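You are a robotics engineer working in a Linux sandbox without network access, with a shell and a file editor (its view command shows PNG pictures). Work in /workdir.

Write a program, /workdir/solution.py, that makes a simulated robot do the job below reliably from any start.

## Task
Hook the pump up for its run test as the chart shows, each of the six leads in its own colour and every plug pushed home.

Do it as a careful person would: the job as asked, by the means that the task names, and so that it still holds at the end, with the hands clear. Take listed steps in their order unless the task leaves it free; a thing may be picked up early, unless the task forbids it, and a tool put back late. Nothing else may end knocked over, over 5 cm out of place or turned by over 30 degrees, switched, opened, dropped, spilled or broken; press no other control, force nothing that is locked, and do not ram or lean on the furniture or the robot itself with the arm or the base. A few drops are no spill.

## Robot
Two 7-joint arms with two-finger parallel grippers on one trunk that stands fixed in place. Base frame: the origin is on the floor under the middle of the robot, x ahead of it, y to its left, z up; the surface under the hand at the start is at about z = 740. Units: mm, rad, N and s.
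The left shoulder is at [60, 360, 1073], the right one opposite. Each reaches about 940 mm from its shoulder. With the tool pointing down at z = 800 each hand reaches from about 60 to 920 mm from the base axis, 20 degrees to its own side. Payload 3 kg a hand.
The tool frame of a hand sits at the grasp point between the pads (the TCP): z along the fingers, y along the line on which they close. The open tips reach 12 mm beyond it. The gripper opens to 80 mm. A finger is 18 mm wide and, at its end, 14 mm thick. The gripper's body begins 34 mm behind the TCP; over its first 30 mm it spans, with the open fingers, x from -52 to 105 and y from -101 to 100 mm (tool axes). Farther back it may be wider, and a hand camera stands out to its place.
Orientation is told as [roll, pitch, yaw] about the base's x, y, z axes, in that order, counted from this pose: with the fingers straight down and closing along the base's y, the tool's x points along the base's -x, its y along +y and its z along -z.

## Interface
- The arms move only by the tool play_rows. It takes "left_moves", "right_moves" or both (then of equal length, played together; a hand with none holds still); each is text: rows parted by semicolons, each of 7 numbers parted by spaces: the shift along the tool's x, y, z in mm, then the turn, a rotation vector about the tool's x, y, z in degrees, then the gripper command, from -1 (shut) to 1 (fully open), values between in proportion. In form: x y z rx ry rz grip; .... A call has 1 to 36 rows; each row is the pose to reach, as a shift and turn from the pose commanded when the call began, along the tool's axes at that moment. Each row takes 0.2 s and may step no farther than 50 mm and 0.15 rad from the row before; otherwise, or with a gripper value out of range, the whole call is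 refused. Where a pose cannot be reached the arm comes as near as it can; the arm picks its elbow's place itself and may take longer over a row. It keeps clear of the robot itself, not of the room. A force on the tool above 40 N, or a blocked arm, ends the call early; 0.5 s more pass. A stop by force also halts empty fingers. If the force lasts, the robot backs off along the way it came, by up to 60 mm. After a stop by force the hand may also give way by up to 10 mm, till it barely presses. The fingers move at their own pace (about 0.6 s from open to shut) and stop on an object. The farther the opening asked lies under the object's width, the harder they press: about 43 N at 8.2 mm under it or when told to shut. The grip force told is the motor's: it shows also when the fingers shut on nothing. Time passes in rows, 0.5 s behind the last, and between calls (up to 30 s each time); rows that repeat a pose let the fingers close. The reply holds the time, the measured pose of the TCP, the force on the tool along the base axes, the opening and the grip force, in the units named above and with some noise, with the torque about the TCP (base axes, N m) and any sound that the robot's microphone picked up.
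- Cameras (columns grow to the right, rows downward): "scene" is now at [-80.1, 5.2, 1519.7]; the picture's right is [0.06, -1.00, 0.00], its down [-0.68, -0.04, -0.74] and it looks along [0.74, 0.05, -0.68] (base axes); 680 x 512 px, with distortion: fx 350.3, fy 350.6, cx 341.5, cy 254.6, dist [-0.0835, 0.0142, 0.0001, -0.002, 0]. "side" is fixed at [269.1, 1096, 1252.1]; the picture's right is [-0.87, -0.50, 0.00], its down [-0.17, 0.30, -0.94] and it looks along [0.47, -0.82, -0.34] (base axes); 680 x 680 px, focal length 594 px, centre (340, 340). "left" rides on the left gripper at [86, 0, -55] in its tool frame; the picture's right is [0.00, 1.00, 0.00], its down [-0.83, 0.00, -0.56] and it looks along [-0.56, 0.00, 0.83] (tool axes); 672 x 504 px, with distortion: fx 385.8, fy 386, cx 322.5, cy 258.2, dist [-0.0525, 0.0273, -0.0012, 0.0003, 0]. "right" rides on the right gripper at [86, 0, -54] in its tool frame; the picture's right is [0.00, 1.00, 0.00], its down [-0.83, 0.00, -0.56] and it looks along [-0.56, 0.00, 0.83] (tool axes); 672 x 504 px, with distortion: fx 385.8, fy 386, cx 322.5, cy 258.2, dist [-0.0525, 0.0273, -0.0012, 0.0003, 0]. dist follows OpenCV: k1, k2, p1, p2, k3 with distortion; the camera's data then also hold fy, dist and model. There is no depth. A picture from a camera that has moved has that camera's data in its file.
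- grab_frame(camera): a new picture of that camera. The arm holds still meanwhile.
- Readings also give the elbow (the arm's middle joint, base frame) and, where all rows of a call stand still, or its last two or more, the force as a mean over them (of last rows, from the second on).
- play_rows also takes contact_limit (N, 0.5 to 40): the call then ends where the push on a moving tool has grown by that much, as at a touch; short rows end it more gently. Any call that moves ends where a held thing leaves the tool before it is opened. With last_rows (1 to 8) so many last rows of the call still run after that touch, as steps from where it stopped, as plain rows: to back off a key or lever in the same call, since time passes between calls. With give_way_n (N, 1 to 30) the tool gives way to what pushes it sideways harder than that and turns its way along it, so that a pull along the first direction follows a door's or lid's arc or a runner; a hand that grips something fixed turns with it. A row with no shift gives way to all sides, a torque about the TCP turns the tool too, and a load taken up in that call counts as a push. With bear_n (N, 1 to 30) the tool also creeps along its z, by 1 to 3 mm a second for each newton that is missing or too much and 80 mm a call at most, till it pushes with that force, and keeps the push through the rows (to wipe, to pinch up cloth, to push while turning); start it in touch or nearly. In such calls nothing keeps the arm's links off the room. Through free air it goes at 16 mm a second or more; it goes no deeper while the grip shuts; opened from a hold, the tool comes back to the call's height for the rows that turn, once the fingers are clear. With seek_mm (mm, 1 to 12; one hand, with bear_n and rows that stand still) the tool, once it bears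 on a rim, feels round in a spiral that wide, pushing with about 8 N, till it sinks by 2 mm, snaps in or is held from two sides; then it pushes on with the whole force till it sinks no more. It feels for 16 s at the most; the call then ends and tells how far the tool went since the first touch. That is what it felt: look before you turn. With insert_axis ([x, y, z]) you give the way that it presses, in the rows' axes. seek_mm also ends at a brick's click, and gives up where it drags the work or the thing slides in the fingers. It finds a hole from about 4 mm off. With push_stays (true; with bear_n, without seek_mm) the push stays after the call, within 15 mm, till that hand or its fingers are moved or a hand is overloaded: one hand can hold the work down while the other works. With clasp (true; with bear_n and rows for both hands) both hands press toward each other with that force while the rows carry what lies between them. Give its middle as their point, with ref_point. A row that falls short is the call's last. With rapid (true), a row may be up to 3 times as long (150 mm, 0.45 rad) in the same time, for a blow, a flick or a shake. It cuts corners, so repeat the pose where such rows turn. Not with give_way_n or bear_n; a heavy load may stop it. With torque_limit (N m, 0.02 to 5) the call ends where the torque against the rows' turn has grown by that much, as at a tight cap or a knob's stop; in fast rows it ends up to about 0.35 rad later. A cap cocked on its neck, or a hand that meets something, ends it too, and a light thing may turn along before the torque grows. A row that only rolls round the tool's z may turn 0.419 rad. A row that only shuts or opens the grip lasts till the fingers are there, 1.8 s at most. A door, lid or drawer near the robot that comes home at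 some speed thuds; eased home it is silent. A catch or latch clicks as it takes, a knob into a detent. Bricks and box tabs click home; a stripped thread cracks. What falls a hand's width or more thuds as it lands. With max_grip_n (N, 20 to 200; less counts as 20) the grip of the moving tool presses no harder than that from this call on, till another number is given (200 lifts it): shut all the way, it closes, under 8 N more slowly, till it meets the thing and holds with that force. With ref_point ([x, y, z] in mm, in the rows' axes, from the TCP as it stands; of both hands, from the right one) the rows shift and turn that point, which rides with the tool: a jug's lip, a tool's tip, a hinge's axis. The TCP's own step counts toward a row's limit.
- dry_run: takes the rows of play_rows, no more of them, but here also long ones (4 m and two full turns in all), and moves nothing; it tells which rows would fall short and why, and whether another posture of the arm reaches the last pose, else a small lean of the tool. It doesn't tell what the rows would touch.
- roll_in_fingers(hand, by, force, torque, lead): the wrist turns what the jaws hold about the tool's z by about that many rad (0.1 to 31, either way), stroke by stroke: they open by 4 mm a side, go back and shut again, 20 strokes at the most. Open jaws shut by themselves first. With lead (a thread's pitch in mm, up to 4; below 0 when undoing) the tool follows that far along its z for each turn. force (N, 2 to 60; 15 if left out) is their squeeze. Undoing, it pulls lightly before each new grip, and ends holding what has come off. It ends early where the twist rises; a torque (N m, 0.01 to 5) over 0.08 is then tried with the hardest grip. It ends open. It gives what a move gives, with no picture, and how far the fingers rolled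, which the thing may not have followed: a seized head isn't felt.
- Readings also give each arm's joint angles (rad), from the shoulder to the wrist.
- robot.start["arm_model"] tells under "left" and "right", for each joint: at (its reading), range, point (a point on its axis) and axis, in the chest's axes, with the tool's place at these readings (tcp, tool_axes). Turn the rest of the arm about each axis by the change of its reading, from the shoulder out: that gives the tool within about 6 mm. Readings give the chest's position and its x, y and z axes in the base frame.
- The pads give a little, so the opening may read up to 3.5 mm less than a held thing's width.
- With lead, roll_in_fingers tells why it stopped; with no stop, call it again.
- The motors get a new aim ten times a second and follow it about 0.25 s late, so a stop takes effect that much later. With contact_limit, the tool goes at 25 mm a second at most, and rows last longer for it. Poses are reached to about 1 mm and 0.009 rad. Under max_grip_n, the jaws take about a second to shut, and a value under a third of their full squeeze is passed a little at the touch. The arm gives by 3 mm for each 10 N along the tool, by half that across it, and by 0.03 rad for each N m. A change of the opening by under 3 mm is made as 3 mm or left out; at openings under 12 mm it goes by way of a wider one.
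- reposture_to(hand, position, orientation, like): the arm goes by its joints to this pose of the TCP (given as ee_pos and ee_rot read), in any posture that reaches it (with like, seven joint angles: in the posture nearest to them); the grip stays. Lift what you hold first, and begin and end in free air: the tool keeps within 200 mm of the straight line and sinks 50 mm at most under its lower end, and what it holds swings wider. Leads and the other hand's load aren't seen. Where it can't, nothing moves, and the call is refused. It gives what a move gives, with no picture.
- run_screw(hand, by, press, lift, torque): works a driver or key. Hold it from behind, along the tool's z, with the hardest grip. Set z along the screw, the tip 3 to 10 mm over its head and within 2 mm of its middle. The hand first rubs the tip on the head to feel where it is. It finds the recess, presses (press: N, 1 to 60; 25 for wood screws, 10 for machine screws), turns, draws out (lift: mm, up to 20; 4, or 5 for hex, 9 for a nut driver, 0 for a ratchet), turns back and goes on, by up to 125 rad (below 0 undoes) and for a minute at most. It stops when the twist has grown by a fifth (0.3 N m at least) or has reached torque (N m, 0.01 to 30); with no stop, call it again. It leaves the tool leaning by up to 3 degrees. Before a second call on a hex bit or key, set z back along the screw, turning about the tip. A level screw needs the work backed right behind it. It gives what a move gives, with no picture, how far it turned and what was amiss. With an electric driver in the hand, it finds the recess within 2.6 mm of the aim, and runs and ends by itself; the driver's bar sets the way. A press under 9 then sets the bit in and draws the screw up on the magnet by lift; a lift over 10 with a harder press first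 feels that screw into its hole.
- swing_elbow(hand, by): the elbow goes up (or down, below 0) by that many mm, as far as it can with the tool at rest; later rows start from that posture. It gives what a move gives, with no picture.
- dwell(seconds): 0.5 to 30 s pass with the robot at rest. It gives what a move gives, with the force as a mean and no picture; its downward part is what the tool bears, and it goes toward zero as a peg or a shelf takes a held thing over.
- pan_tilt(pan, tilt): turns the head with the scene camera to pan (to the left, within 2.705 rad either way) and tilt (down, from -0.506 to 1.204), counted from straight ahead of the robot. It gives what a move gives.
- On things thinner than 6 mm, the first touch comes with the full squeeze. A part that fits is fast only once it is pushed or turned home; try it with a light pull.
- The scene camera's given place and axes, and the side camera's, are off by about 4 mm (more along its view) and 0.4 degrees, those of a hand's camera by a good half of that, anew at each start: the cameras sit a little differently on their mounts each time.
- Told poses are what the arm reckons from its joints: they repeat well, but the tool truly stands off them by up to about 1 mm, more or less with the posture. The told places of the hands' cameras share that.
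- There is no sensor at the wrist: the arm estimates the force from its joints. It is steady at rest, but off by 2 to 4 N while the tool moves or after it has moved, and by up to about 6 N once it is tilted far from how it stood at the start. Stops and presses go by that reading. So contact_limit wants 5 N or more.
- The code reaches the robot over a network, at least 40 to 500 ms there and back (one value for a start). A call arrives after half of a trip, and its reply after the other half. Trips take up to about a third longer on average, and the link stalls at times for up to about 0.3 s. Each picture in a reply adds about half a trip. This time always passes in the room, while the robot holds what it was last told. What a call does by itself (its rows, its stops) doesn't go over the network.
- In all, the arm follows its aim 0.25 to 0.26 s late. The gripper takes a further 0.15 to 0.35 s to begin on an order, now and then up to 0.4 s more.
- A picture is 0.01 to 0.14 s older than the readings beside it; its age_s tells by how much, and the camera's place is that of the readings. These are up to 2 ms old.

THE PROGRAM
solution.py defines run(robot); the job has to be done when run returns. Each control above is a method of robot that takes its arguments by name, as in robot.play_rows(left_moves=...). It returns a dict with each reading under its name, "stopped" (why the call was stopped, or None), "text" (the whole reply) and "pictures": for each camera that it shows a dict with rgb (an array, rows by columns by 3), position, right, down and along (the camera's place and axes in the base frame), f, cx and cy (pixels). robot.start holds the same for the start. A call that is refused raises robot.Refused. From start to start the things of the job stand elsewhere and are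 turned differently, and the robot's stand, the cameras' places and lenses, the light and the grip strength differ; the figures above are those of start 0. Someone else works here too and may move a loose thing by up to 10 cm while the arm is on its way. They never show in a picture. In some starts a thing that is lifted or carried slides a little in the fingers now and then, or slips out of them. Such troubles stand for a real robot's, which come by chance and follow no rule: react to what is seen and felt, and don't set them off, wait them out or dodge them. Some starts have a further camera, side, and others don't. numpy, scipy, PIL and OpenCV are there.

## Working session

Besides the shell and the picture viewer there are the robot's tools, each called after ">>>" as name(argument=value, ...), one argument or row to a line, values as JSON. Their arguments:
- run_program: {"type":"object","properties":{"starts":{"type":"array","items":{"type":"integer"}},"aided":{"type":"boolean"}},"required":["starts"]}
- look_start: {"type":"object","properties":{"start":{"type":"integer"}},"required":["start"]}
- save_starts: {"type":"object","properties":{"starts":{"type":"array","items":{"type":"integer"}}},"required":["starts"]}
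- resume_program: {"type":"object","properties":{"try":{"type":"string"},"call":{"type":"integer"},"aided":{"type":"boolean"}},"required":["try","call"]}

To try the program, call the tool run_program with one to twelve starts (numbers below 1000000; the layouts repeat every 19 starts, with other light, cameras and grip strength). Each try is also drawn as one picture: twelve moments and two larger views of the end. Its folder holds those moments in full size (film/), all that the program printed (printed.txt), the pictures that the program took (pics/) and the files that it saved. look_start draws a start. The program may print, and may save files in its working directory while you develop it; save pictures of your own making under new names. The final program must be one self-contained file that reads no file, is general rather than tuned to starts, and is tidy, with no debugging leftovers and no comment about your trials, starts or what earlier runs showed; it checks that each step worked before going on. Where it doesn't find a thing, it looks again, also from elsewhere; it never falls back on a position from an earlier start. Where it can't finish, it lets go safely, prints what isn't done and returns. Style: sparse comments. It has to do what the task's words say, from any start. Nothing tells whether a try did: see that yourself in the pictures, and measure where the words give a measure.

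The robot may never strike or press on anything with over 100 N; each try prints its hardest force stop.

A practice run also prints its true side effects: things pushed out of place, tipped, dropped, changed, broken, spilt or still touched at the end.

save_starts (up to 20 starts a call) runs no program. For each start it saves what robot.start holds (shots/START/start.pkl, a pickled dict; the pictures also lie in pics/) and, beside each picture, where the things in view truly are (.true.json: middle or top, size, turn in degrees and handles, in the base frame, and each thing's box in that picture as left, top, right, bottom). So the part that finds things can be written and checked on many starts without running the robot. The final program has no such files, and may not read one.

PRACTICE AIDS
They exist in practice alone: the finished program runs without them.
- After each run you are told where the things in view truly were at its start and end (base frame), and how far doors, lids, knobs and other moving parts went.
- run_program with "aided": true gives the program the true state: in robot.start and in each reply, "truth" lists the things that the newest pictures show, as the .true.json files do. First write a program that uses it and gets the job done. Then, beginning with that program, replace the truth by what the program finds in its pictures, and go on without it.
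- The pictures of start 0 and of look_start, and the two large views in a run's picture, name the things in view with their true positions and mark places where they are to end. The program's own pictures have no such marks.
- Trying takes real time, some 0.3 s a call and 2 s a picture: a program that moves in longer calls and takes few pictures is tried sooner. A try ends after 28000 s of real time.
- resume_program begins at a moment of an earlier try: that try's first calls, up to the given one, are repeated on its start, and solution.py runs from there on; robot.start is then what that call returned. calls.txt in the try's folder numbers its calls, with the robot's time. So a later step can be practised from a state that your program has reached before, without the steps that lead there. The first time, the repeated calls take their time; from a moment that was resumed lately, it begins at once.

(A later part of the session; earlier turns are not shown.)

```bash
cd /workdir; cat src/f_hands.py src/z_dev.py
```

```text
# ---------------------------------------------------------------- handling a plug

CARRY_X, CARRY_Z, CARRY_STEP = -118.0, 92.0, 18
HOME_DEPTH = PIN_TIP - BODY_HALF - 0.5
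ARM_STIFFNESS, ARM_STIFFNESS_ACROSS = 3.2, 6.0  # N/mm


def hover_over(tool):
    return [tool.moved((-15, 0, 165)), tool.moved((-12, 0, 50))]


def look_closely(arm, plug):
    """The plug's pose from the hand that hovers over it."""
    view = arm.look()
    offsets = (0, 0, 0, 0), (4, 0, 0, 0), (-4, 0, 0, 0), (0, 0, 3, 0), (0, 0, 2, np.radians(30))
    guesses = [plug.pose.nudged(vec(*offset, 0, 0)) for offset in offsets]
    pose, share = best_fit(view, plug.colour, guesses, vec(2, 2, 1.3, 6, 3, 3), (12, 6, 3, 2))
    note("close", keep("close", view=view, pose=pose, colour=plug.colour), pose, share, plug.pose.local(pose.p))  #dev
    if share < (0.4 if plug.colour == "black" else 0.45):
        raise Setback("the plug isn't where it was seen")
    return pose


def take(arm, plug, grip, above_cords=False):
    """Grips the plug that the hand hovers over; returns its pose in the hand."""
    pose = look_closely(arm, plug)
    if isinstance(grip, SideGrip):
        rest = arm.touch_down(grip.on(pose), 4)
        if above_cords and rest < 2.2:
            arm.go(arm.pose.moved((0, 0, 3)))
        arm.set_fingers(0, max_grip_n=200)
        good = 9.5 < arm.gap < 14
    else:
        rest = arm.touch_down(grip.on(pose), 3)
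        arm.set_fingers(0, max_grip_n=25)
        good = 24 < arm.gap < 31
    note("took", grip, "rest", rest, "z", arm.pose.p[2] - grip.on(pose).p[2], "gap", arm.gap, "above" * above_cords)  #dev
    if not good:
        raise Setback("the fingers didn't close on the plug")
    return arm.pose.inverse().then(pose)


def take_cord(arm, colour, tool):
    """Pinches the cord that the hand hovers over, near this pose."""
    view = arm.look()
    shifts = np.arange(-16, 17)[:, None] * tool.R[:, 1]
    strip = vec(*tool.p[:2], CORD_RADIUS + 1) + np.arange(-4, 5)[:, None] * np.cross(tool.R[:, 1], UP)
    profile = sample(view.feature(colour), view.project(shifts[:, None] + strip)).mean(1)
    ridge = ndimage.uniform_filter1d(profile - np.median(profile), 3) * (1 - np.linalg.norm(shifts, axis=1) / 30)
    note("cord", keep("cord", view=view, tool=tool, colour=colour), ridge.max(), ridge.argmax() - 16)  #dev
    if ridge.max() < 0.08:
        raise Setback("the cord isn't where it was seen")
    rest = arm.touch_down(tool.moved(shifts[ridge.argmax()]), 4)
    arm.set_fingers(0, max_grip_n=25)
    note("pinched", rest, arm.gap)  #dev
    if not 0.8 < arm.gap < 5:
        raise Setback("the fingers didn't close on the cord")


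def put_down(arm, pose, opening):
    arm.go(pose.moved((0, 0, 35)), step=CARRY_STEP)
    arm.touch_down(pose, 1)
    arm.set_fingers(opening)
    arm.go(arm.aim.moved((0, 0, 25)), arm.aim.moved((-12, 0, 90)))


def see_in_hand(arm, view, colour, held, anew):
    """The pose of the gripped plug in the hand, and how well the picture bears it out."""
    if not 9.5 < arm.gap < 14.5:
        raise Setback("the plug slipped out")
    pose = view.tool.then(held)
    guesses = [pose]
    if anew:
        across = view.tool.R[:, 1]
        level = turned(heading(across) - 90, np.degrees(np.arcsin(pose.R[2, 0])), 30 if arm.gap < 11.4 else 0)
        pose = Pose(pose.p - across * view.tool.local(pose.p)[1], level)
        pivot = pose.at((-8, 0, 0))
        guesses = [pose.swung(pivot, -np.radians(tilt) * across).moved((0, 0, drop))
                   for drop in (0, -2.5) for tilt in (0, 7, -7, 14)]
    pose, share = best_fit(view, colour, guesses, vec(1, 0.5, 1.2, 4, 4, 1.2), (7, 4, 2, 2))
    note("held", keep("held", view=view, pose=pose, colour=colour), pose, share, "gap", arm.gap, truth_near(arm.arms, colour, pose.p))  #dev
    return view.tool.inverse().then(pose), share


def lined_up(held, mouth, depth):
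    """The tool pose that has the held plug's pin on the socket's axis, this deep."""
    R = tool_axes(0, 30)
    axis = R @ held.R[:, 0]
    R = turned(0, -np.degrees(np.arcsin(axis[2]))) @ turned(-heading(axis)) @ R
    return Pose(mouth + (depth, 0, 0) - R @ held.at((PIN_TIP, 0, 0)), R)


def pitch_of(tool):
    return np.degrees(np.arcsin(np.clip(tool.R[0, 2], -1, 1)))


def depth_allowed(held, socket):
    """How deep the pin can go before the hand itself would meet the box."""
    points = lined_up(held, mouth_of(socket), 0).at(np.vstack([hand_points(14), fingertip_points(14, 10)]))
    return -points[points[:, 2] < box_of(socket)[2] + 2, 0].max() - 1.5


class Push:
    """Pushing a held plug into its socket."""

    def __init__(self, arm, held, mouth):
        self.arm, self.held, self.mouth = arm, held, mouth
        self.free_force = arm.force[0]
        arm.arms.snapped = False

    @property
    def depth(self):
        return self.arm.pose.then(self.held).at((PIN_TIP, 0, 0))[0] - self.mouth[0]

    @property
    def force(self):
        return self.free_force - self.arm.force[0]

    def to(self, depth, limit):
        self.arm.move(self.arm.aim.moved((depth - self.depth - max(self.force, 0) / ARM_STIFFNESS, 0, 0)),
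                      step=1.6, contact_limit=limit)
        note("push", depth, limit, "->", self.depth, "F", self.force, "snap", self.arm.arms.snapped)  #dev

    def wiggle(self, force):
        """Bears on the plug and rocks it about the socket's mouth, which frees a pin that binds."""
        start = self.arm.aim
        turns = np.radians([(0, 2, 0), (0, 3.5, 0), (0, 0, 0), (0, -3.5, 0), (0, 0, 0), (0, 0, 2), (0, 0, -2), (0, 0, 0)])
        self.arm.move(*(start.swung(self.mouth, turn) for turn in turns), start,
                      bear_n=force, insert_axis=start.R[0].tolist())
        note("wiggle", force, "->", self.depth, "F", self.force, "snap", self.arm.arms.snapped)  #dev

    def start(self, depth):
        """Gets the pin into the hole; tells whether it is in."""
        self.to(depth, 9)
        if 1 < self.depth < depth - 4:
            self.wiggle(9)
        return self.depth > 4.5

    def finish(self):
        """Pushes the plug home; tells whether it snapped in."""
        self.to(HOME_DEPTH + 5, 30)
        if not self.arm.arms.snapped:
            self.wiggle(22)
        if not self.arm.arms.snapped:
            self.to(HOME_DEPTH + 8, 34)
        return self.arm.arms.snapped

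    def let_go(self):
        ease = max(self.force - 5, 0) / ARM_STIFFNESS
        if ease:
            self.arm.arms.play({self.arm: [self.arm.aim.moved((-ease, 0, 0))]}, 45)
        self.arm.set_fingers(SIDE_OPENING)
        self.arm.aim = self.arm.pose


def press_home(arm, mouth, depth):
    """Takes a new, deeper grip on a plug that is partly in its socket and pushes it home."""
    plug = Pose(mouth + (depth - PIN_TIP, 0, 0), np.eye(3))
    tool = Pose(plug.p + (-5.5, 0, 3), tool_axes(0, 38))
    arm.go(tool.moved((-3, 0, 7)), tool, opening=SIDE_OPENING, step=15)
    push = Push(arm, arm.pose.inverse().then(plug), mouth)
    free = arm.force
    arm.set_fingers(0, max_grip_n=200)
    if not 9.5 < arm.gap < 14.5:
        raise Setback("the plug is gone from its socket")
    note("regrip", depth, arm.gap, arm.force - free)  #dev
    arm.go(arm.aim.moved(np.clip((arm.force - free) * (0, 1, 1) / ARM_STIFFNESS_ACROSS, -3, 3)))
    snapped = push.finish()
    firm = push.force > 20 and push.depth > HOME_DEPTH - 2
    push.let_go()
    return snapped or firm


def back_away(arm):
    arm.go(arm.aim.moved((-8, 0, 14)), arm.aim.moved((-35, 0, 70)), step=25)




import pickle, time, os
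_T0 = time.time(); _N = [0]; _ARMS = []
def _vd(v):
    d = dict(v.__dict__); d['features'] = {}; d['rgb'] = d['rgb'].astype(np.uint8); d['tool'] = tuple(d['tool']); return d
def _plain(x):
    if isinstance(x, View): return ('View', _vd(x))
    if isinstance(x, Pose): return ('Pose', tuple(x))
    if isinstance(x, (list, tuple)): return [_plain(y) for y in x]
    if isinstance(x, dict): return {k: _plain(y) for k, y in x.items()}
    return x
def keep(tag, **things):
    _N[0] += 1
    pickle.dump(_plain(things), open(f'{_N[0]:03d}_{tag}.pkl', 'wb'))
    return _N[0]
def ypr(R):
    r = Rotation.from_matrix(R).as_euler('xyz', degrees=True); return np.array([r[2], -r[1], r[0]]).round(1)
def _fmt(x):
    if isinstance(x, Pose): return f'{x.p.round(1).tolist()}{ypr(x.R).tolist()}'
    if isinstance(x, np.ndarray): return str(x.round(1).tolist())
    if isinstance(x, (float, np.floating)): return f'{x:.2f}'
    return str(x)
_LOG = open('log.txt', 'a', buffering=1)
_CALLS = [0]
def note(*things):
    t = _ARMS[0].readings['time_s'] if _ARMS else 0
    _LOG.write(f'[{t:.0f}s c{_CALLS[0]}] ' + ' '.join(map(_fmt, things)) + '\n')
class Spy:
    def __init__(s, robot): s.robot, s.start, s.Refused, s.truth = robot, robot.start, robot.Refused, None
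    def __getattr__(s, name):
        def call(**kw):
            r = getattr(s.robot, name)(**kw); _CALLS[0] += 1
            if r.get('stopped') and 'as much as was asked' not in r['stopped']: note('   STOP', r['stopped'][:200])
            for l in r['text'].split('\n'):
                if l.startswith('heard') and 'snap' not in l: note('  ', l[:80])
            if name == 'dry_run' and 'would fall short' in r['text']: note('   dry:', ' | '.join(l[:150] for l in r['text'].split('\n') if 'fall short' in l))
            if r.get('truth'): s.truth = r['truth']
            return r
        return call
def truth_near(arms, colour, p):
    T = [x for x in (arms.robot.truth or []) if x['name'] == colour + ' test plug']
    if not T: return ''
    x = min(T, key=lambda x: np.linalg.norm(arms.frame.local(x['centre']) - p))
    return f"TRUTH {arms.frame.local(x['centre']).round(1).tolist()} yaw {x['yaw']} tilt {x['tilt']} {x.get('foot_top_z')}"
```

```bash
cd /workdir; cat src/e_grips.py
```

```text
# ---------------------------------------------------------------- where a hand has room

SIDE_OPENING, END_OPENING, CORD_OPENING = 20.0, 37.0, 22.0
END_REACH = PAD_TIP + BOOT_RADIUS - 0.2
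CLEAR, ON_A_CORD = 1.5, 4.6  # how deep a hand may reach into the map of heights


def grid(x, y, z):
    return cuboid(np.atleast_1d(x), np.atleast_1d(y), np.atleast_1d(z))


def fingertip_points(opening, closed):
    """The fingertips' lower surface, swept from open to closed, in tool axes."""
    across = np.arange(closed / 2 + 2, opening / 2 + FINGER_THICK + 0.1, 2)
    across = np.append(across, -across)
    return np.vstack([grid((9, 7, 4, 0, -4, -9), across, PAD_TIP), grid((9, -9), across, (8, 3, -4))])


def hand_points(opening):
    """The rest of the hand's lower surface: finger roots, body, rear block, camera and wrist."""
    roots = [grid((-11, 11), side * (opening / 2 + out), z) for side in (1, -1) for out, z in ((20, -14), (27, -25))]
    body = grid((-19, 19), np.linspace(-101, 101, 30), (-37, -65))
    block = [grid(x, (-16, 0, 16), z) for x, z in ((-30, -45.5), (-38, -45.5), (-46, -45.5), (-53, -45.5), (-53, -84))]
    camera = [grid(x, np.linspace(-15, 15, 5), z) for x, z in ((74, -62), (83, -56), (92.5, -50), (99, -58), (110, -72))]
    wrist = [ring(z, radius, 24)[:, ::-1] for z, radius in ((-115, 84), (-150, 84), (-200, 60), (-260, 60))]
    return np.vstack([*roots, body, *block, *camera, *wrist])


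def tip_height(pitch):
    """How high the TCP is when the fingertips stand on the bench."""
    return PAD_HALF * np.sin(np.radians(pitch)) + PAD_TIP * np.cos(np.radians(pitch))


class SideGrip(namedtuple("SideGrip", "pitch back")):
    """From behind the plug, on the sides of its body, back mm behind its middle: ready to plug in."""
    opening, closed = SIDE_OPENING, 2 * BODY_RADIUS + 2

    def on(self, plug):
        yaw = heading(plug.R[:, 0])
        return Pose(vec(*(plug.p - self.back * toward(yaw))[:2], tip_height(self.pitch)), tool_axes(yaw, self.pitch))


class EndGrip(namedtuple("EndGrip", "turn pitch offset")):
    """Across the plug, on the ends of its body above pin and boot: needs little room, but only carries."""
    opening, closed = END_OPENING, 2 * BODY_HALF

    def on(self, plug):
        R = tool_axes(heading(plug.R[:, 0]) + self.turn, self.pitch)
        return Pose(plug.p - R @ vec(self.offset, 0, END_REACH), R)


# The tester is tall enough to meet the hand's rear block, unless the hand leans back further.
TESTER_GRIPS = [SideGrip(33, 11), SideGrip(30, 8), SideGrip(27, 10)]
SIDE_GRIPS = [SideGrip(29, 8), SideGrip(26, 8)]
END_GRIPS = [EndGrip(side * 90 + skew, pitch, offset) for skew in (0, -6, 6, -12, 12)
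             for pitch, offset in ((30, 4), (31, 0), (34, -3), (35.3, -5)) for side in (1, -1)]


def footprint(pose, margin=0.0):
    return pose.at(grid((BOOT_END - margin, PIN_TIP + margin), (-BODY_RADIUS - margin, BODY_RADIUS + margin), 0))


class Room:
    """The heights of what stands and lies on the bench."""

    def __init__(self, survey, plugs, plugged, fixtures):
        self.survey, self.plugs = survey, plugs
        tall = np.where(fixtures, 300, 0).astype(np.float32)
        for part in RIG_PARTS[::-1]:
            paint(tall, part, part[:, 2].max())
        for socket in plugged:
            paint(tall, mouth_of(socket) + grid((-48, -1), (-8, 8), 0), SOCKET_Z + 7)
        self.tall = np.where(grown(tall, 1) > 0, grown(tall, 1) + 3, 0)
        self.cords = {colour: score > 0.5 for colour, score in survey.scores.items()}
        beside_others = grown(np.any([self.cords[c] for c in COLOURS if c != "black"], 0).astype(np.uint8), 2)
        self.cords["black"] &= (beside_others == 0) & (grown(self.tall, 7) < 100)

    def heights(self, without_plug=None, without_cord=None):
        low = np.any([cells for colour, cells in self.cords.items() if colour != without_cord], 0)
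        low = low.astype(np.float32) * 2 * CORD_RADIUS
        if without_plug:
            own = np.zeros(MAP_SHAPE, np.uint8)
            paint(own, footprint(without_plug.pose, 4), 1)
            low[(own > 0) & (self.cords[without_plug.colour] | self.cords["black"])] = 0
            paint(low, without_plug.pose.at(grid((10, PIN_TIP + 3), (-4, 4), 0)), 0)
        for plug in self.plugs:
            if plug is not without_plug:
                paint(low, plug.pose.at(grid((BOOT_END, PIN_TIP), (-2, 2), 0)), 9)
                paint(low, plug.pose.at(grid((-BODY_HALF, BODY_HALF), (-6, 6), 0)), 2 * BODY_FLAT)
        return np.maximum(low, self.tall)

    @staticmethod
    def intrusion(heights, tool, opening, closed):
        """How deep (mm) the hand in this pose reaches into things."""
        points = tool.at(np.vstack([fingertip_points(opening, closed), hand_points(opening)]))
        under = heights[cell_of(points)]
        depth = np.sort(np.where(under > 0, under - points[:, 2], 0))
        return max(depth[-2], depth[-1] - 4, 0)

    def passable(self, rows):
        return all(self.intrusion(self.tall, row, END_OPENING, 0) == 0 for row in rows)

    def grips_for(self, pose, grips, heights, allowed=CLEAR):
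        return [g for g in grips if self.intrusion(heights, g.on(pose), g.opening, g.closed) < allowed]

    def covered(self, plug):
        """Whether another lead's cord lies across the plug's body."""
        top = plug.pose.at(grid(np.arange(-12, 13), (-2, 0, 2), BODY_FLAT / 2))
        cells = cell_of(seen_behind(self.survey.view_of(plug.pose.p), top))
        shown = {colour: score[cells] > 0.5 for colour, score in self.survey.scores.items()}
        return any(np.sum(there & ~shown[plug.colour]) > 6 for there in shown.values())

    def crowding(self, heights, places, ahead):
        """A cost for each of these places and directions, by how near other things would be to a plug there."""
        to_cord, to_plug = (ndimage.distance_transform_edt(heights < level) for level in (1, 8))
        along = places[:, None] + np.arange(-24, 31, 6)[:, None] * ahead[:, None]
        return (0.16 * np.maximum(30 - to_cord[cell_of(along[:, :7])].min(1), 0)
                + 0.4 * np.maximum(30 - to_plug[cell_of(along)].min(1), 0) + 9 * ~self.survey.seen[cell_of(places)])
```

```bash
cd /workdir; cat src/b_fit.py
```

```text
# ---------------------------------------------------------------- pictures and model fitting

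def sample(image, uv):
    uv = np.asarray(uv, np.float32)
    return cv2.remap(image, uv[..., 0], uv[..., 1], cv2.INTER_LINEAR, borderMode=cv2.BORDER_REPLICATE)


def disc(diameter):
    return cv2.getStructuringElement(cv2.MORPH_ELLIPSE, (diameter, diameter))


def cuboid(x, y, z):
    return np.array([(a, b, c) for a in x for b in y for c in z], float)


def finger_parts(gap):
    """The convex parts of both fingers, as corner points in tool axes."""
    parts = []
    for side in (1, -1):
        tip = cuboid((-PAD_HALF, PAD_HALF), (0, FINGER_THICK), (PAD_TOP, PAD_TIP))
        shank = np.vstack([cuboid((-10, 10), (PAD_THICK, 16), (PAD_TOP,)), cuboid((-11, 11), (17, 27), (-25,))])
        root = cuboid((-11, 11), (11, 27), (-37, -25))
        parts += [(part + (0, gap / 2, 0)) * (1, side, 1) for part in (tip, shank, root)]
    return parts


class View:
    """A hand camera's picture, with the tool pose and finger gap at which it was taken."""

    def __init__(self, picture, frame, tool, gap, mount_error):
        self.rgb = picture["rgb"].astype(np.float32)
        self.size = vec(*self.rgb.shape[1::-1])
        self.axes = np.array([picture["right"], picture["down"], picture["along"]], float) @ frame.R
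        self.eye = frame.local(picture["position"]) + tool.R @ mount_error
        self.focal = vec(picture["f"], picture.get("fy", picture["f"]))
        self.centre = vec(picture["cx"], picture["cy"])
        self.dist = np.asarray(picture.get("dist", np.zeros(5)), float)
        self.tool, self.gap = tool, gap
        self.features = {}

    def project(self, points):
        c = (np.asarray(points, float) - self.eye) @ self.axes.T
        depth = np.maximum(c[..., 2], 1.0)
        x, y = np.clip(c[..., 0] / depth, -1.6, 1.6), np.clip(c[..., 1] / depth, -1.6, 1.6)
        k1, k2, p1, p2, k3 = self.dist
        r = x * x + y * y
        s = 1 + r * (k1 + r * (k2 + r * k3))
        bent = [x * s + 2 * p1 * x * y + p2 * (r + 2 * x * x), y * s + p1 * (r + 2 * y * y) + 2 * p2 * x * y]
        return np.stack(bent, -1) * self.focal + self.centre

    def on_level(self, uv, z):
        K = np.array([[self.focal[0], 0, self.centre[0]], [0, self.focal[1], self.centre[1]], [0, 0, 1]])
        x, y = cv2.undistortPoints(np.array([[uv]], float), K, self.dist).ravel()
        ray = vec(x, y, 1) @ self.axes
        return self.eye + ray * (z - self.eye[2]) / min(ray[2], -1e-3)

    def shows(self, uv, border=3):
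        return np.all((uv > border) & (uv < self.size - 1 - border), axis=-1)

    def fingers(self):
        return [self.project(self.tool.at(part)) for part in finger_parts(self.gap)]

    def feature(self, name):
        """A picture that is high where things have this colour."""
        if name.startswith("not "):
            return 0.5 * self.feature("black") - 0.7 * self.feature(name[4:])
        if name not in self.features:
            r, g, b = cv2.split(cv2.GaussianBlur(self.rgb, (0, 0), 0.6) / (self.rgb.mean() + 10))
            self.features[name] = {
                "red": lambda: r - np.maximum(g, b),
                "blue": lambda: (b - np.maximum(r, g)) * 1.5,
                "green": lambda: (g - np.maximum(r, b)) * 2,
                "yellow": lambda: np.minimum(r, 1.3 * g) - b,
                "white": lambda: np.minimum(np.minimum(r, g), b),
                "black": lambda: -np.maximum(np.maximum(r, g), b) * 1.6,
            }[name]().astype(np.float32)
        return self.features[name]


# Short straight edges in a model's frame, each with a point on its inner side and the colour there.
Edges = namedtuple("Edges", "start end inner colour")


def edges_along(corners, inner, colour, piece=4.0, measured_on=None):
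    lengths = np.linalg.norm(np.diff(corners if measured_on is None else measured_on, axis=0), axis=1)
    points = [corners[0]]
    for a, b, length in zip(corners, corners[1:], lengths):
        points += list(np.linspace(a, b, 1 + max(1, round(length / piece)))[1:])
    points = np.array(points)
    n = len(points) - 1
    return Edges(points[:-1], points[1:], np.tile(inner, (n, 1)), np.full(n, colour, object))


def joined(groups):
    return Edges(*(np.concatenate(parts) for parts in zip(*groups)))


def silhouette(view, pose, corners, colour, piece):
    uv = view.project(pose.at(corners)).astype(np.float32)
    kept = cv2.approxPolyDP(cv2.convexHull(uv), 0.4, True)[:, 0]
    order = [np.abs(uv - point).sum(1).argmin() for point in (*kept, kept[0])]
    return edges_along(corners[order], corners.mean(0), colour, piece, view.project(pose.at(corners[order])))


def unhidden(view, pose, edges, covers=(), margin=1.5):
    """The edges that lie in the picture, clear of the fingers and of these convex picture regions."""
    points = pose.at((edges.start + edges.end) / 2)
    uv = view.project(points)

    def clear_of(regions):
        hulls = [cv2.convexHull(region.astype(np.float32)) for region in regions]
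        return np.array([all(cv2.pointPolygonTest(h, p, True) < -margin for h in hulls) for p in uv.tolist()], bool)

    before_fingers = view.tool.local(points)[:, 0] > PAD_HALF - 2.5
    keep = view.shows(uv) & clear_of(covers) & (before_fingers | clear_of(view.fingers()))
    return Edges(*(part[keep] for part in edges))


def measure_edges(view, pose, edges, reach):
    """Where the picture has each edge: its place, its outward normal and its strength."""
    a, b, inner = (view.project(pose.at(part)) for part in edges[:3])
    middle = view.project(pose.at((edges.start + edges.end) / 2))
    normal = unit((b - a)[:, ::-1] * (1, -1))
    normal *= np.where(np.sum(normal * (middle - inner), 1) < 0, -1, 1)[:, None]
    offsets = np.arange(-reach - 1.5, reach + 1.6, 0.5)
    profile = np.zeros((len(a), len(offsets)))
    for colour in set(edges.colour):
        chosen = edges.colour == colour
        for t in (-0.3, -0.1, 0.1, 0.3):
            uv = (middle + t * (b - a))[chosen, None] + offsets[:, None] * normal[chosen, None]
            profile[chosen] += sample(view.feature(colour), uv) / 4
    drop, offsets = profile[:, :-4] - profile[:, 4:], offsets[2:-2]
    rows = np.arange(len(a))
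    best = 1 + np.argmax((drop * (1 - 0.3 * (offsets / reach) ** 2))[:, 1:-1], 1)
    before, peak, after = (drop[rows, best + k] for k in (-1, 0, 1))
    fine = np.clip((before - after) / np.minimum(2 * (before - 2 * peak + after), -1e-6), -1, 1)
    strength = np.where((peak >= 0.9 * before) & (peak >= 0.9 * after), np.clip((peak - 0.03) / 0.15, 0, 1), 0)
    return middle + (offsets[best] + 0.5 * fine)[:, None] * normal, normal, strength


def align(views, outline, pose, spread, reaches):
    """Fits a model's pose to the pictures' edges; returns it and the share of edges that agree.

    outline(view, pose) gives the visible edges; spread is how far (mm, degrees) the pose may be off.
    """
    spread = np.append(spread[:3], np.radians(spread[3:]))
    start, step, share = pose, np.zeros(6), 0.0
    for reach in reaches:
        pose, found = start.nudged(step), []
        for view in views:
            edges = outline(view, pose)
            if len(edges.start):
                found.append((view, (edges.start + edges.end) / 2, *measure_edges(view, pose, edges, reach)))
        if not found:
            return pose, 0.0

        def misses(trial):
            moved = start.nudged(trial)
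            return np.concatenate([np.sum((v.project(moved.at(m)) - uv) * n, 1) for v, m, uv, n, _ in found])

        strength = np.concatenate([f[4] for f in found])
        miss = misses(step)
        J = np.stack([(misses(step + 0.01 * e) - miss) / 0.01 for e in np.diag(spread)], 1)
        for scale in (reach, reach / 2, max(reach / 4, 0.6), max(reach / 5, 0.6)):
            weight = strength / (1 + (miss / scale) ** 2) ** 2 / 0.6 ** 2
            change = np.linalg.solve(J.T @ (J * weight[:, None]) + np.eye(6), -J.T @ (weight * miss) - step / spread)
            step = step + change * spread
            miss = misses(step)
        share = float(np.mean((strength > 0.2) & (np.abs(miss) < 1.3)))
    return start.nudged(step), share


def pad_outline(view, pose):
    """The borders between each dark pad and its light finger."""
    groups = []
    for side in (1, -1):
        y, inner = view.gap / 2 + PAD_THICK, vec(PAD_HALF - 3, view.gap / 2 + 3, PAD_TOP + 1) * (1, side, 1)
        for ends in (((PAD_HALF, y, PAD_TOP + 2), (PAD_HALF, y, PAD_TIP - 3)),
                     ((PAD_HALF - 2, y - PAD_STEP, PAD_TOP), (3 - PAD_HALF, y - PAD_STEP, PAD_TOP))):
            groups.append(edges_along(np.array(ends) * (1, side, 1), inner, "black", 2.0))
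    return joined(groups)


def ring(x, radius, count=12):
    angle = np.arange(count) * 2 * np.pi / count
    return np.stack([np.full(count, float(x)), radius * np.cos(angle), radius * np.sin(angle)], 1)


def mouth_of(socket):
    return vec(0, SOCKETS[socket], SOCKET_Z)


def box_of(socket):
    return next(box for box in BOXES if box[0] < SOCKETS[socket] < box[1])


def socket_edges(socket, upper_only):
    corners = ring(0, SOCKET_RADIUS / np.cos(np.pi / 16), 16) + mouth_of(socket)
    return edges_along(corners[1:8] if upper_only else np.vstack([corners, corners[:1]]), mouth_of(socket), "black")


def socket_spots(view, z):
    """Places at height z where the picture shows a dark disc of a socket's size."""
    dark = -np.log(cv2.GaussianBlur(view.rgb, (0, 0), 0.6).max(2) + 15)
    mask = (cv2.morphologyEx(dark, cv2.MORPH_TOPHAT, disc(41)) > 0.47).astype(np.uint8)
    spots = []
    for contour in cv2.findContours(mask, cv2.RETR_LIST, cv2.CHAIN_APPROX_NONE)[0]:
        area = cv2.contourArea(contour)
        if area < 30 or area < 0.85 * cv2.contourArea(cv2.convexHull(contour)):
            continue
        spot = view.on_level(contour.mean((0, 1)), z)
        expected = cv2.contourArea(view.project(spot + ring(0, SOCKET_RADIUS)).astype(np.float32))
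        if 0.6 * expected < area < 1.6 * expected:
            spots.append(spot)
    return spots


def find_rig(views, bench_z):
    """The rig's pose from the pattern of its sockets, or None."""
    spots = np.array([s for view in views for s in socket_spots(view, bench_z + SOCKET_Z)]).reshape(-1, 3)
    row = vec(*SOCKETS.values())
    best, rig = 6.5, None
    for a in spots:
        for b in spots:
            if np.linalg.norm(a - b) < 100 or abs(wrap(heading(a - b) - 90)) > 35:
                continue
            axes = turned(heading(a - b) - 90)
            local = (spots - a) @ axes
            for y in row:
                miss = np.hypot(local[:, :1], local[:, 1:2] + y - row).min(0)
                score = np.sum(np.maximum(1 - (miss / 11) ** 2, 0))
                if score > best:
                    best, rig = score, Pose(a - axes @ vec(0, y, SOCKET_Z), axes)
    return rig


def fit_rig(views, rig, sockets, spread, reaches, plugged=()):
    edges = joined([socket_edges(socket, socket in plugged) for socket in sockets])
    return align(views, lambda view, pose: unhidden(view, pose, edges, margin=3), rig, spread, reaches)


def plug_body():
    return np.vstack([ring(-BODY_HALF, BODY_RADIUS - CHAMFER, 6), ring(CHAMFER - BODY_HALF, BODY_RADIUS, 6),
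                      ring(BODY_HALF - CHAMFER / 2, BODY_RADIUS, 6), ring(BODY_HALF, BODY_RADIUS - CHAMFER / 2, 6)])


def rod(start, end, radius):
    return np.vstack([ring(start, radius), ring(end, radius)])


def plug_outline(colour):
    """Makes the outline function of a plug: body, boot and pin, each where the others leave it in sight."""
    body, boot = plug_body(), rod(BOOT_END, -BODY_HALF, BOOT_RADIUS)
    pin = np.vstack([rod(BODY_HALF, PIN_TIP - 1.5, PIN_RADIUS), ring(PIN_TIP, 0.7)])
    cord = rod(BOOT_END - 4, BOOT_END, CORD_RADIUS)

    def outline(view, pose):
        on_body, on_boot, on_pin, on_cord = (view.project(pose.at(part)) for part in (body, boot, pin, cord))
        from_behind = pose.local(view.eye)[0] < -BODY_HALF
        parts = (
            (body, colour, [on_boot, on_cord] if from_behind else [on_pin]),
            (boot, "black" if colour == "black" else "not " + colour,
             [on_cord] if from_behind and colour != "black" else [on_cord, on_body]),
            (pin, "yellow", [on_body]),
        )
        return joined([unhidden(view, pose, silhouette(view, pose, part, paint, 5.0), covers)
                       for part, paint, covers in parts])

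    return outline


def fit_black_from_behind(view, pose):
    """A black plug's sides may gleam, so its rear face gives its place and the outline beyond that its tilt."""
    rear = ring(CHAMFER - BODY_HALF, BODY_RADIUS, 6)

    def rear_outline(view, pose):
        return unhidden(view, pose, silhouette(view, pose, rear, "black", 5.0))

    def evidence(trial):
        edges = silhouette(view, trial, plug_body(), "black", 3.0)
        edges = unhidden(view, trial, edges, [view.project(trial.at(rear))])
        return np.sum(measure_edges(view, trial, edges, 1)[2] - 0.4) if len(edges.start) else 0

    pose, share = align([view], rear_outline, pose, vec(0.5, 0.5, 1.5, 4, 0.01, 0.01), (9, 5, 2, 2))
    tilts = np.arange(-14, 21)
    trials = [pose.swung(pose.at(rear.mean(0)), -np.radians(tilt) * view.tool.R[:, 1]) for tilt in tilts]
    scores = ndimage.gaussian_filter1d([evidence(trial) for trial in trials] - 0.25 * np.abs(tilts), 0.8)
    return (trials[np.argmax(scores)] if share > 0.3 else pose), share


def best_fit(view, colour, guesses, spread, reaches):
    """The best of the plug fits that begin at these poses; the first is preferred."""
    fits = [align([view], plug_outline(colour), guess, spread, reaches) for guess in guesses]
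    return max(fits, key=lambda fit: fit[1] + 0.04 * (fit is fits[0]))
```

```bash
cd /workdir; cat src/d_bench.py; cat x4.py; cat fn.sh lg.sh; cat t_fake.py; cat dev.py; ls runs | tail -20; ls runs/013_start18 runs/013_start18/*/ | head -60
```

```text
# ---------------------------------------------------------------- the bench from above (rig frame, 1 mm cells)

MAP_FROM, MAP_SHAPE, MAP_Z = vec(-330, -640), (420, 1280), 4.0
CELLS = np.dstack([*(np.indices(MAP_SHAPE) + MAP_FROM[:, None, None]), np.full(MAP_SHAPE, MAP_Z)])
HUES = {"red": (1.8, 0.48, 0.43), "blue": (0.49, 0.92, 1.67), "green": (0.48, 1.35, 0.7), "yellow": (2, 1.6, 0.53)}
RIG_PARTS = [cuboid((0, BOX_DEPTH), (a, b), (0, h)) for a, b, h in BOXES] + [cuboid((4, BOX_DEPTH), (-312, 312), (0, 20))]

Plug = namedtuple("Plug", "colour pose")


def cell_of(points):
    cells = np.rint(np.asarray(points)[..., :2] - MAP_FROM).astype(int)
    return np.clip(cells[..., 0], 0, MAP_SHAPE[0] - 1), np.clip(cells[..., 1], 0, MAP_SHAPE[1] - 1)


def paint(layer, points, value):
    corners = np.clip(np.rint(points[:, :2] - MAP_FROM), -5000, 5000).astype(np.int32)[:, ::-1]
    cv2.fillConvexPoly(layer, cv2.convexHull(corners), value)


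def grown(layer, radius):
    return cv2.dilate(layer, disc(2 * radius + 1))


def ramp(values, low, high):
    return np.clip((values - low) / (high - low), 0, 1)


def crisp(response, least):
    """1 inside things that give this response, 0 on their blurred fringe and elsewhere."""
    peak = grown(np.maximum(response, 1e-3), 4)
    return ramp(response / peak, 0.45, 0.7) * ramp(response, least, least + 0.12)


def seen_behind(view, points):
    """Where on the map this picture shows points that stand above it."""
    return view.eye + (points - view.eye) * (view.eye[2] - MAP_Z) / np.maximum(view.eye[2] - points[:, 2:], 1)


def from_above(view, things):
    """The picture's log colours on the map's cells, and the cells that these things leave in sight."""
    uv = view.project(CELLS)
    hidden = np.zeros(MAP_SHAPE, np.uint8)
    for part in things + [view.tool.at(part) for part in finger_parts(view.gap)]:
        paint(hidden, seen_behind(view, part), 1)
    colours = np.log(sample(cv2.GaussianBlur(view.rgb, (0, 0), 0.6), uv) + 10)
    return colours, view.shows(uv) & (grown(hidden, 1) == 0)


def find_front_edge(views):
    """The x of the bench's front edge, from its brown facing; None where it doesn't show."""
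    profiles = []
    for view in views:
        colours, seen = from_above(view, [])
        brown = np.ma.array(colours[..., 0] - colours[..., 2], mask=~seen)[:200, 240:-240]
        profiles.append(np.ma.median(brown[:-5] - brown[5:], axis=1).filled(0))
    drop = ndimage.uniform_filter1d(np.mean(profiles, 0), 3)
    return MAP_FROM[0] + np.argmax(drop) + 4 if drop.max() > 0.1 else None


def find_fixtures(views):
    """Cells behind the leads or beside the bench that show something large, such as the chart."""
    found = np.zeros(MAP_SHAPE, np.uint8)
    for view in views:
        colours, seen = from_above(view, RIG_PARTS)
        tint = colours - np.median(colours[seen & (CELLS[..., 0] > -220)], axis=0)
        odd = seen & (tint.mean(2) + 2 * np.ptp(tint, axis=2) > 0.4) & (CELLS[..., 0] > -150)
        odd = cv2.morphologyEx(odd.astype(np.uint8), cv2.MORPH_OPEN, disc(7))
        found |= cv2.morphologyEx(cv2.morphologyEx(odd, cv2.MORPH_CLOSE, disc(13)), cv2.MORPH_OPEN, disc(27))
    count, labels, stats, _ = cv2.connectedComponentsWithStats(grown(found, 12))
    fixtures = np.zeros(MAP_SHAPE, np.uint8)
    for k in range(1, count):
        if stats[k, cv2.CC_STAT_AREA] > 5000:
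            outline = CELLS[(labels == k) & (found > 0)]
            paint(fixtures, np.vstack([outline, outline + (400, 0, 0)]), 1)
    return grown(fixtures, 3) > 0


class Survey:
    """What lies where on the bench: a score for each colour in each cell, and the loose plugs."""

    def __init__(self, views, bare, standing):
        tint, nearest = np.zeros((*MAP_SHAPE, 3), np.float32), np.full(MAP_SHAPE, np.inf)
        self.views, self.source = views, np.zeros(MAP_SHAPE, int)
        for k, view in enumerate(views):
            colours, seen = from_above(view, RIG_PARTS + standing)
            seen &= bare
            if not seen.any():
                continue
            distance = np.where(seen, np.linalg.norm(CELLS - view.eye, axis=2), np.inf)
            better = distance < nearest
            tint[better] = (colours - self.background(colours, seen))[better]
            nearest[better], self.source[better] = distance[better], k
        self.seen = np.isfinite(nearest)
        light = tint.mean(2)
        hues = np.log(list(HUES.values()))
        along = (tint - light[..., None]) @ unit(hues - hues.mean(1, keepdims=True)).T.astype(np.float32)
        grey = 1 - ramp(along.max(2), 0.15, 0.35)
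        self.scores = {name: crisp(along[..., k], 0.2) * (along.argmax(2) == k) for k, name in enumerate(HUES)}
        self.scores["white"] = crisp(light, 0.2) * grey
        self.scores["black"] = crisp(-light, 0.35) * grey
        self.dim = ramp(-light, 0.08, 0.28) * grey
        self.brass = (crisp(along[..., 3], 0.15) * (along[..., 3] > 0.8 * along.max(2))).astype(np.float32)

    @staticmethod
    def background(colours, seen):
        coarse, known = colours[2::5, 2::5], seen[2::5, 2::5]
        coarse = np.where(known[..., None], coarse, np.median(colours[seen], axis=0))
        smooth = cv2.medianBlur((coarse * 45).astype(np.uint8), 13).astype(np.float32) / 45
        return cv2.resize(cv2.GaussianBlur(smooth, (0, 0), 1.5), MAP_SHAPE[::-1])

    def view_of(self, place):
        return self.views[self.source[cell_of(place)]]

    def likeness(self, colour, places, yaws):
        """How much like a plug of this colour each place and heading looks."""
        own = self.scores[colour]
        body, pin_weight = (self.dim, 1.0) if colour == "black" else (own, 0.5)
        c, s = np.cos(yaws), np.sin(yaws)

        def mean(layer, xs, ys):
            x, y = (grid.reshape(-1, 1) for grid in np.meshgrid(xs, ys))
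            offsets = np.stack([x * c - y * s, x * s + y * c], -1)
            return layer[cell_of(places[:, None, None, :2] + offsets)].mean(1)

        along = range(-12, 13, 3)
        filled = np.minimum(mean(body, along, (-4.5, -2.5)), mean(body, along, (2.5, 4.5)))
        pin = mean(self.brass, range(18, 29, 2), (-1, 0, 1)) - mean(self.brass, (35, 39), (-1, 1))
        spill = mean(own, (-10, 0, 10), (-11, 11)) + mean(own, (19, 23, 27), (-6, 6)) + mean(own, (-19, -25), (-7, 7))
        tail = mean(self.dim, (-17, -19), (-1, 1)) + mean(own, (-26, -29, -32), (-1, 0, 1))
        return (1.5 - pin_weight) * filled + pin_weight * pin + 0.25 * (tail - spill)

    def find_plugs(self, colour, count):
        body = self.dim if colour == "black" else self.scores[colour]
        likely = cv2.filter2D(body.astype(np.float32), -1, disc(11) / disc(11).sum()) > 0.6
        if colour == "black":
            _, labels, stats, _ = cv2.connectedComponentsWithStats((self.brass > 0.5).astype(np.uint8))
            self.brass[grown((stats[:, 2:4].max(1) > 30)[labels].astype(np.uint8) * (labels > 0), 1) > 0] = 0
            likely &= cv2.dilate(self.brass, np.ones((41, 41))) > 0.8
        places, yaws = CELLS[::2, ::2][likely[::2, ::2]][:3000], np.radians(np.arange(0, 360, 6))
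        plugs = []
        for _ in range(count + 3):
            likeness = self.likeness(colour, places, yaws) if len(places) and len(plugs) < count else np.zeros(1)
            if likeness.max() < 1.1:
                break
            at, yaw = np.unravel_index(likeness.argmax(), likeness.shape)
            pose = Pose(vec(*places[at, :2], BODY_FLAT), turned(np.degrees(yaws[yaw])))
            spread = vec(3, 2, 0.01, 0.01, 0.01, 5)
            fitted, share = align([self.view_of(pose.p)], plug_outline(colour), pose, spread, (4, 2.5, 2))
            self.notes.append((colour, round(float(likeness.max()), 2), round(share, 2)))  #dev
            if likeness.max() + share > 1.65:
                plugs.append(Plug(colour, fitted if share > 0.4 else pose))
                paint(self.brass, plugs[-1].pose.at(cuboid((-16, 33), (-7, 7), (0,))), 0)
            near = np.abs(pose.local(places))
            places = places[(near[:, 0] > 24) | (near[:, 1] > 9)]
        return plugs

    def trace(self, colour, start, end=None):
        """The cord's course, a point each mm, from near start to near end or to as far as it shows."""
        own = self.scores[colour][::2, ::2] > 0.4
        passable = grown(own.astype(np.uint8), 7) > 0
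        points, on_cord = CELLS[::2, ::2][passable], own[passable]
        if not on_cord.any():
            return np.zeros((0, 3))
        pairs = KDTree(points).query_pairs(4.6, output_type="ndarray")
        length = np.linalg.norm(points[pairs[:, 0]] - points[pairs[:, 1]], axis=1)
        cost = length * np.where(on_cord[pairs].all(1), 1, 6)
        graph = sparse.coo_matrix((cost, pairs.T), shape=(len(points),) * 2)

        def nearest(place, among):
            return np.argmin(np.where(among, np.linalg.norm(points[:, :2] - place[:2], axis=1), np.inf))

        distance, before = dijkstra(graph, directed=False, indices=nearest(start, on_cord), return_predecessors=True)
        found = on_cord & np.isfinite(distance)
        course = [np.argmax(np.where(found, distance, -1)) if end is None else nearest(end, found)]
        while before[course[-1]] >= 0:
            course.append(before[course[-1]])
        course = ndimage.gaussian_filter1d(points[course[::-1]], 1.5, axis=0, mode="nearest")
        along = np.append(0, np.cumsum(np.linalg.norm(np.diff(course, axis=0), axis=1)))
        return np.stack([np.interp(np.arange(along[-1] + 1), along, values) for values in course.T], 1)

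    def crossings(self, colour, course):
        """How far along its course other cords lie over this one."""
        cells = cell_of(course)
        others = np.max([score[cells] for name, score in self.scores.items() if name != colour], 0)
        hidden = (others > 0.5) & (self.scores[colour][cells] < 0.3)
        starts = np.flatnonzero(hidden[1:] & ~hidden[:-1])
        return starts[np.diff(starts, prepend=-99) > 15]

    notes = []  #dev




def run(robot):
    robot = Spy(robot)
    arms = Arms(robot); _ARMS.append(arms)
    arms.work_in(Pose(vec(*RIG[:3]), turned(RIG[3])))
    arm = arms.both[1]
    mouth = mouth_of("tester PE") + (0, 1.2, -0.6)
    R = tool_axes(0, 31)
    for depth in (14.5,):
        rear = mouth + (depth - PIN_TIP - BODY_HALF, 0, 0)
        tool = Pose(rear - (3, 0, 0) - R @ (-PAD_HALF, 0, PAD_TIP), R)
        arm.go(tool.moved((-3, 0, 14)), tool, opening=SIDE_OPENING, step=15)
        keep("a", view=arm.look())
        f0 = arm.force
        arm.set_fingers(0, max_grip_n=200)
        print("gap", arm.gap, (arm.force - f0).round(1))
        keep("b", view=arm.look())
        for k in range(6):
            s = arm.move(arm.aim.moved((2.5, 0, 0)), step=1.3)
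            print(k, (arm.pose.p - tool.p).round(1), (arm.force - f0).round(1), arm.gap, arms.snapped, s and s[:60])
            if s or arms.snapped or (f0 - arm.force)[0] > 30: break
        keep("c", view=arm.look())
        arms.play({arm: [arm.aim.moved((-7, 0, 0))]}, 45) if False else None
        arm.set_fingers(SIDE_OPENING)
        back_away(arm)
RIG=(782.1,-299.9,740.6,0.3)
f () 
{ 
    awk -v a=$2 -v b=$3 '{t=substr($1,2)+0} t>=a&&t<=b' runs/$1/log.txt | grep -v -E "park|seen|survey" | sed -E 's/, -?0\.0, -?0\.0\]/]/g; s/(turn|pitch|offset|back)=//g' | cut -c1-${4:-170}
}
#!/bin/sh
# lg.sh RUN  -> main events
grep -E "RELAY|PLUG IN|PULL|DONE|SETBACK|STOP|PRESS|UNTWIST|heard" runs/$1/log.txt | sed -E 's/, -?0\.0, -?0\.0\]/]/g; s/, 6\.0\]/]/g; s/(EndGrip|SideGrip)\(/(/; s/(turn|pitch|offset|back)=//g; s/np.float64//g; s/ \(the readings.*//; s/; the commanded.*//' | cut -c1-${2:-150}
from dev import *
import dev, time, re
from t_ik import Kin
class Stop(Exception): pass
class Fake:
    class Refused(Exception): pass
    def __init__(s,shift):
        s.start=pickle.load(open('shots/0/start.pkl','rb')); s.r=dict(s.start); s.r['stopped']=None; s.r['text']=''
        s.kin={h:Kin(s.start['arm_model'][h],vec(0,0,1073)) for h in HANDS}; s.dry=0
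    def pose(s,h):
        return Pose(vec(*s.r[h+'_ee_pos']),Rotation.from_euler('xyz',s.r[h+'_ee_rot']).as_matrix()@TOOL_DOWN)
    def rows(s,h,text):
        P=s.pose(h); out=[]
        for r in text.split(';'):
            v=np.array(r.split(),float); out.append(P.nudged(np.append(v[:3],np.radians(v[3:6]))))
        return out
    def play_rows(s,**kw):
        for h in HANDS:
            if h+'_moves' in kw:
                rows=s.rows(h,kw[h+'_moves']); assert len(rows)<=36
                last=s.pose(h)
                for r in rows:
                    c=last.change_to(r); assert np.linalg.norm(c[:3])<50.01 and np.linalg.norm(c[3:])<.1501,c; last=r
                s.r[h+'_ee_pos']=last.p.tolist(); s.r[h+'_ee_rot']=Rotation.from_matrix(last.R@TOOL_DOWN).as_euler('xyz').tolist()
        return dict(s.r)
    def dry_run(s,**kw):
        s.dry+=1
        for h in HANDS:
            if h+'_moves' in kw:
                q=None
                for r in s.rows(h,kw[h+'_moves']):
                    q,ok,_=s.kin[h].ik(r,q)
                    if not ok: return {h+' hand would fall short':1}
        return {}
    def grab_frame(s,**kw): raise Stop()
def fmt(x):
    if isinstance(x,Pose): return f'{x.p.round().tolist()}{ypr(x.R)[:2].tolist()}'
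    if isinstance(x,np.ndarray): return str(x.round().tolist())
    if isinstance(x,(float,np.floating)): return f'{x:.2f}'
    return str(x)
def job_at(run,n):
    d=kept(run,n); shift=float(re.search(r'\] rig \[[^,]*, ([-\d.]*)',open(f'runs/{run}/log.txt').read()).group(1))
    j=Job(Fake(shift)); j.arms.work_in(Pose(vec(785,shift,740),np.eye(3)))
    j.edge,j.fixtures,j.plugged=d['edge'],d['fixtures'],d['plugged']
    j.posts={a:j.post(a,-190,235,-15) for a in j.arms}
    j.arms.move({a:[p] for a,p in j.posts.items()})
    j.survey_from(d['views']); return j
if __name__=='__main__':
    dev.note=lambda *a: print('   ',*map(fmt,a)) if 'park' not in a[0] else None
    run,n=sys.argv[1],int(sys.argv[2]); t=time.time()
    j=job_at(run,n); print('survey',time.time()-t); t=time.time()
    ch=j.choices(); print('choices',time.time()-t)
    for r,a,c,p in ch[:int(sys.argv[3])]:
        t=time.time(); j.arms.robot.dry=0
        j.arms.move({a:[p] for a,p in j.posts.items()})
        print(f'{r:.1f}',a.__name__,c,p and fmt(p.pose))
        try: res=a(c,p)
        except Stop: res='began'
        print('    ->',res,f'{time.time()-t:.1f}s dry',j.arms.robot.dry)
import glob,pickle,json,sys
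exec(''.join(open(f).read() for f in sorted(glob.glob('/workdir/src/[a-y]_*.py'))))
from mont import mont
def note(*a): pass
def keep(*a,**k): return 0
_ARMS=[]
def mkview(d):
    v=View.__new__(View); v.__dict__.update(d); v.rgb=d['rgb'].astype(np.float32); v.tool=Pose(*d['tool']); v.features={}; return v
def load(f):
    d=pickle.load(open(f,'rb'))
    if 'views' in d: d['views']=[mkview(x) for x in d['views']]
    if 'rig' in d: d['rig']=Pose(*d['rig'])
    return d
def bgr(a): return np.ascontiguousarray(np.clip(a,0,255).astype(np.uint8)[...,::-1])
def upright(a): return np.ascontiguousarray(a[::-1,::-1])
def reframe(v,rig):
    v.eye=rig.local(v.eye); v.axes=v.axes@rig.R; v.tool=rig.inverse().then(v.tool); return v
PAL={'red':(0,0,255),'blue':(255,80,0),'green':(0,200,0),'yellow':(0,230,230),'white':(255,255,255),'black':(0,0,0)}
def draw_survey(sv,plugs=(),extra=None):
    im=np.full((*MAP_SHAPE,3),120.)
    im[~sv.seen]=(90,60,90)
    for c,s in sv.scores.items(): im=im*(1-s[...,None])+s[...,None]*np.array(PAL[c])
    im=im.astype(np.uint8)
    def px(p): return tuple(int(round(v)) for v in (p[:2]-MAP_FROM)[::-1])
    for p in plugs:
        cv2.polylines(im,[np.array([px(q) for q in p.pose.at([(-16,10,0),(16,10,0),(34,0,0),(16,-10,0),(-16,-10,0)])])],True,(255,0,255))
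    if extra: extra(im,px)
    return upright(im)
class FakeRobot:
    def __init__(s,start): s.start=start
def start_views(i):
    st=pickle.load(open(f'/workdir/shots/{i}/start.pkl','rb')); arms=Arms(FakeRobot(st))
    for a in arms: a.calibrate(st)
    vs=[a.look(st) for a in arms]; rig=find_rig(vs,740); rig,_=fit_rig(vs,rig,SOCKETS,vec(5,5,1,.01,.01,.5),(8,4,2))
    return [reframe(v,rig) for v in vs],rig
def overlay(v,items,zoom=4,size=(110,90),centre=None,gain=1.0):
    "items: list of (pose,outline)"
    c=v.project(items[0][0].p if centre is None else centre)
    im=cv2.resize(bgr(cv2.getRectSubPix(v.rgb,size,(float(c[0]),float(c[1])))*gain),None,fx=zoom,fy=zoom,interpolation=cv2.INTER_CUBIC)
    o=(np.array(size)*zoom-1)/2
    for k,(pose,outline) in enumerate(items):
        e=outline(v,pose)
        for m in v.project(pose.at((e.start+e.end)/2)):
            cv2.circle(im,tuple(int(round(t)) for t in (m-c)*zoom+o),1,((255,0,255),(255,255,0),(0,255,255))[k%3],-1)
    return upright(im)
def ypr(R):
    r=Rotation.from_matrix(R).as_euler('xyz',degrees=True); return np.array([r[2],-r[1],r[0]]).round(1)
def unplain(x):
    if isinstance(x,tuple) and x[0]=='View': return mkview(x[1])
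    if isinstance(x,tuple) and x[0]=='Pose': return Pose(*x[1])
    if isinstance(x,list): return [unplain(y) for y in x]
    if isinstance(x,dict): return {k:unplain(y) for k,y in x.items()}
    return x
def kept(run,n):
    return unplain(pickle.load(open(glob.glob(f'/workdir/runs/{run}/{n:03d}_*.pkl')[0],'rb')))
007_start3
007_start4
007_start5
007_start6
007_start7
007_start8
007_start9
008_start0
008_start11
009_start0
009_start18
009_start4
009_start5
010_start0
011_start0
012_start0
012_start18
012_start4
012_start5
013_start18
runs/013_start18:
001_a.pkl
002_b.pkl
003_c.pkl
calls.txt
film
film.png
log.txt
pics
printed.txt
solution.py

runs/013_start18/film/:
00_0s.png
01_24s.png
02_49s.png
03_74s.png
04_98s.png
05_123s.png
06_146s.png
07_198s.png
08_245s.png
09_306s.png
10_383s.png
11_468s.png

runs/013_start18/pics/:
317_right.json
317_right.png
319_right.json
319_right.png
323_right.json
323_right.png
```

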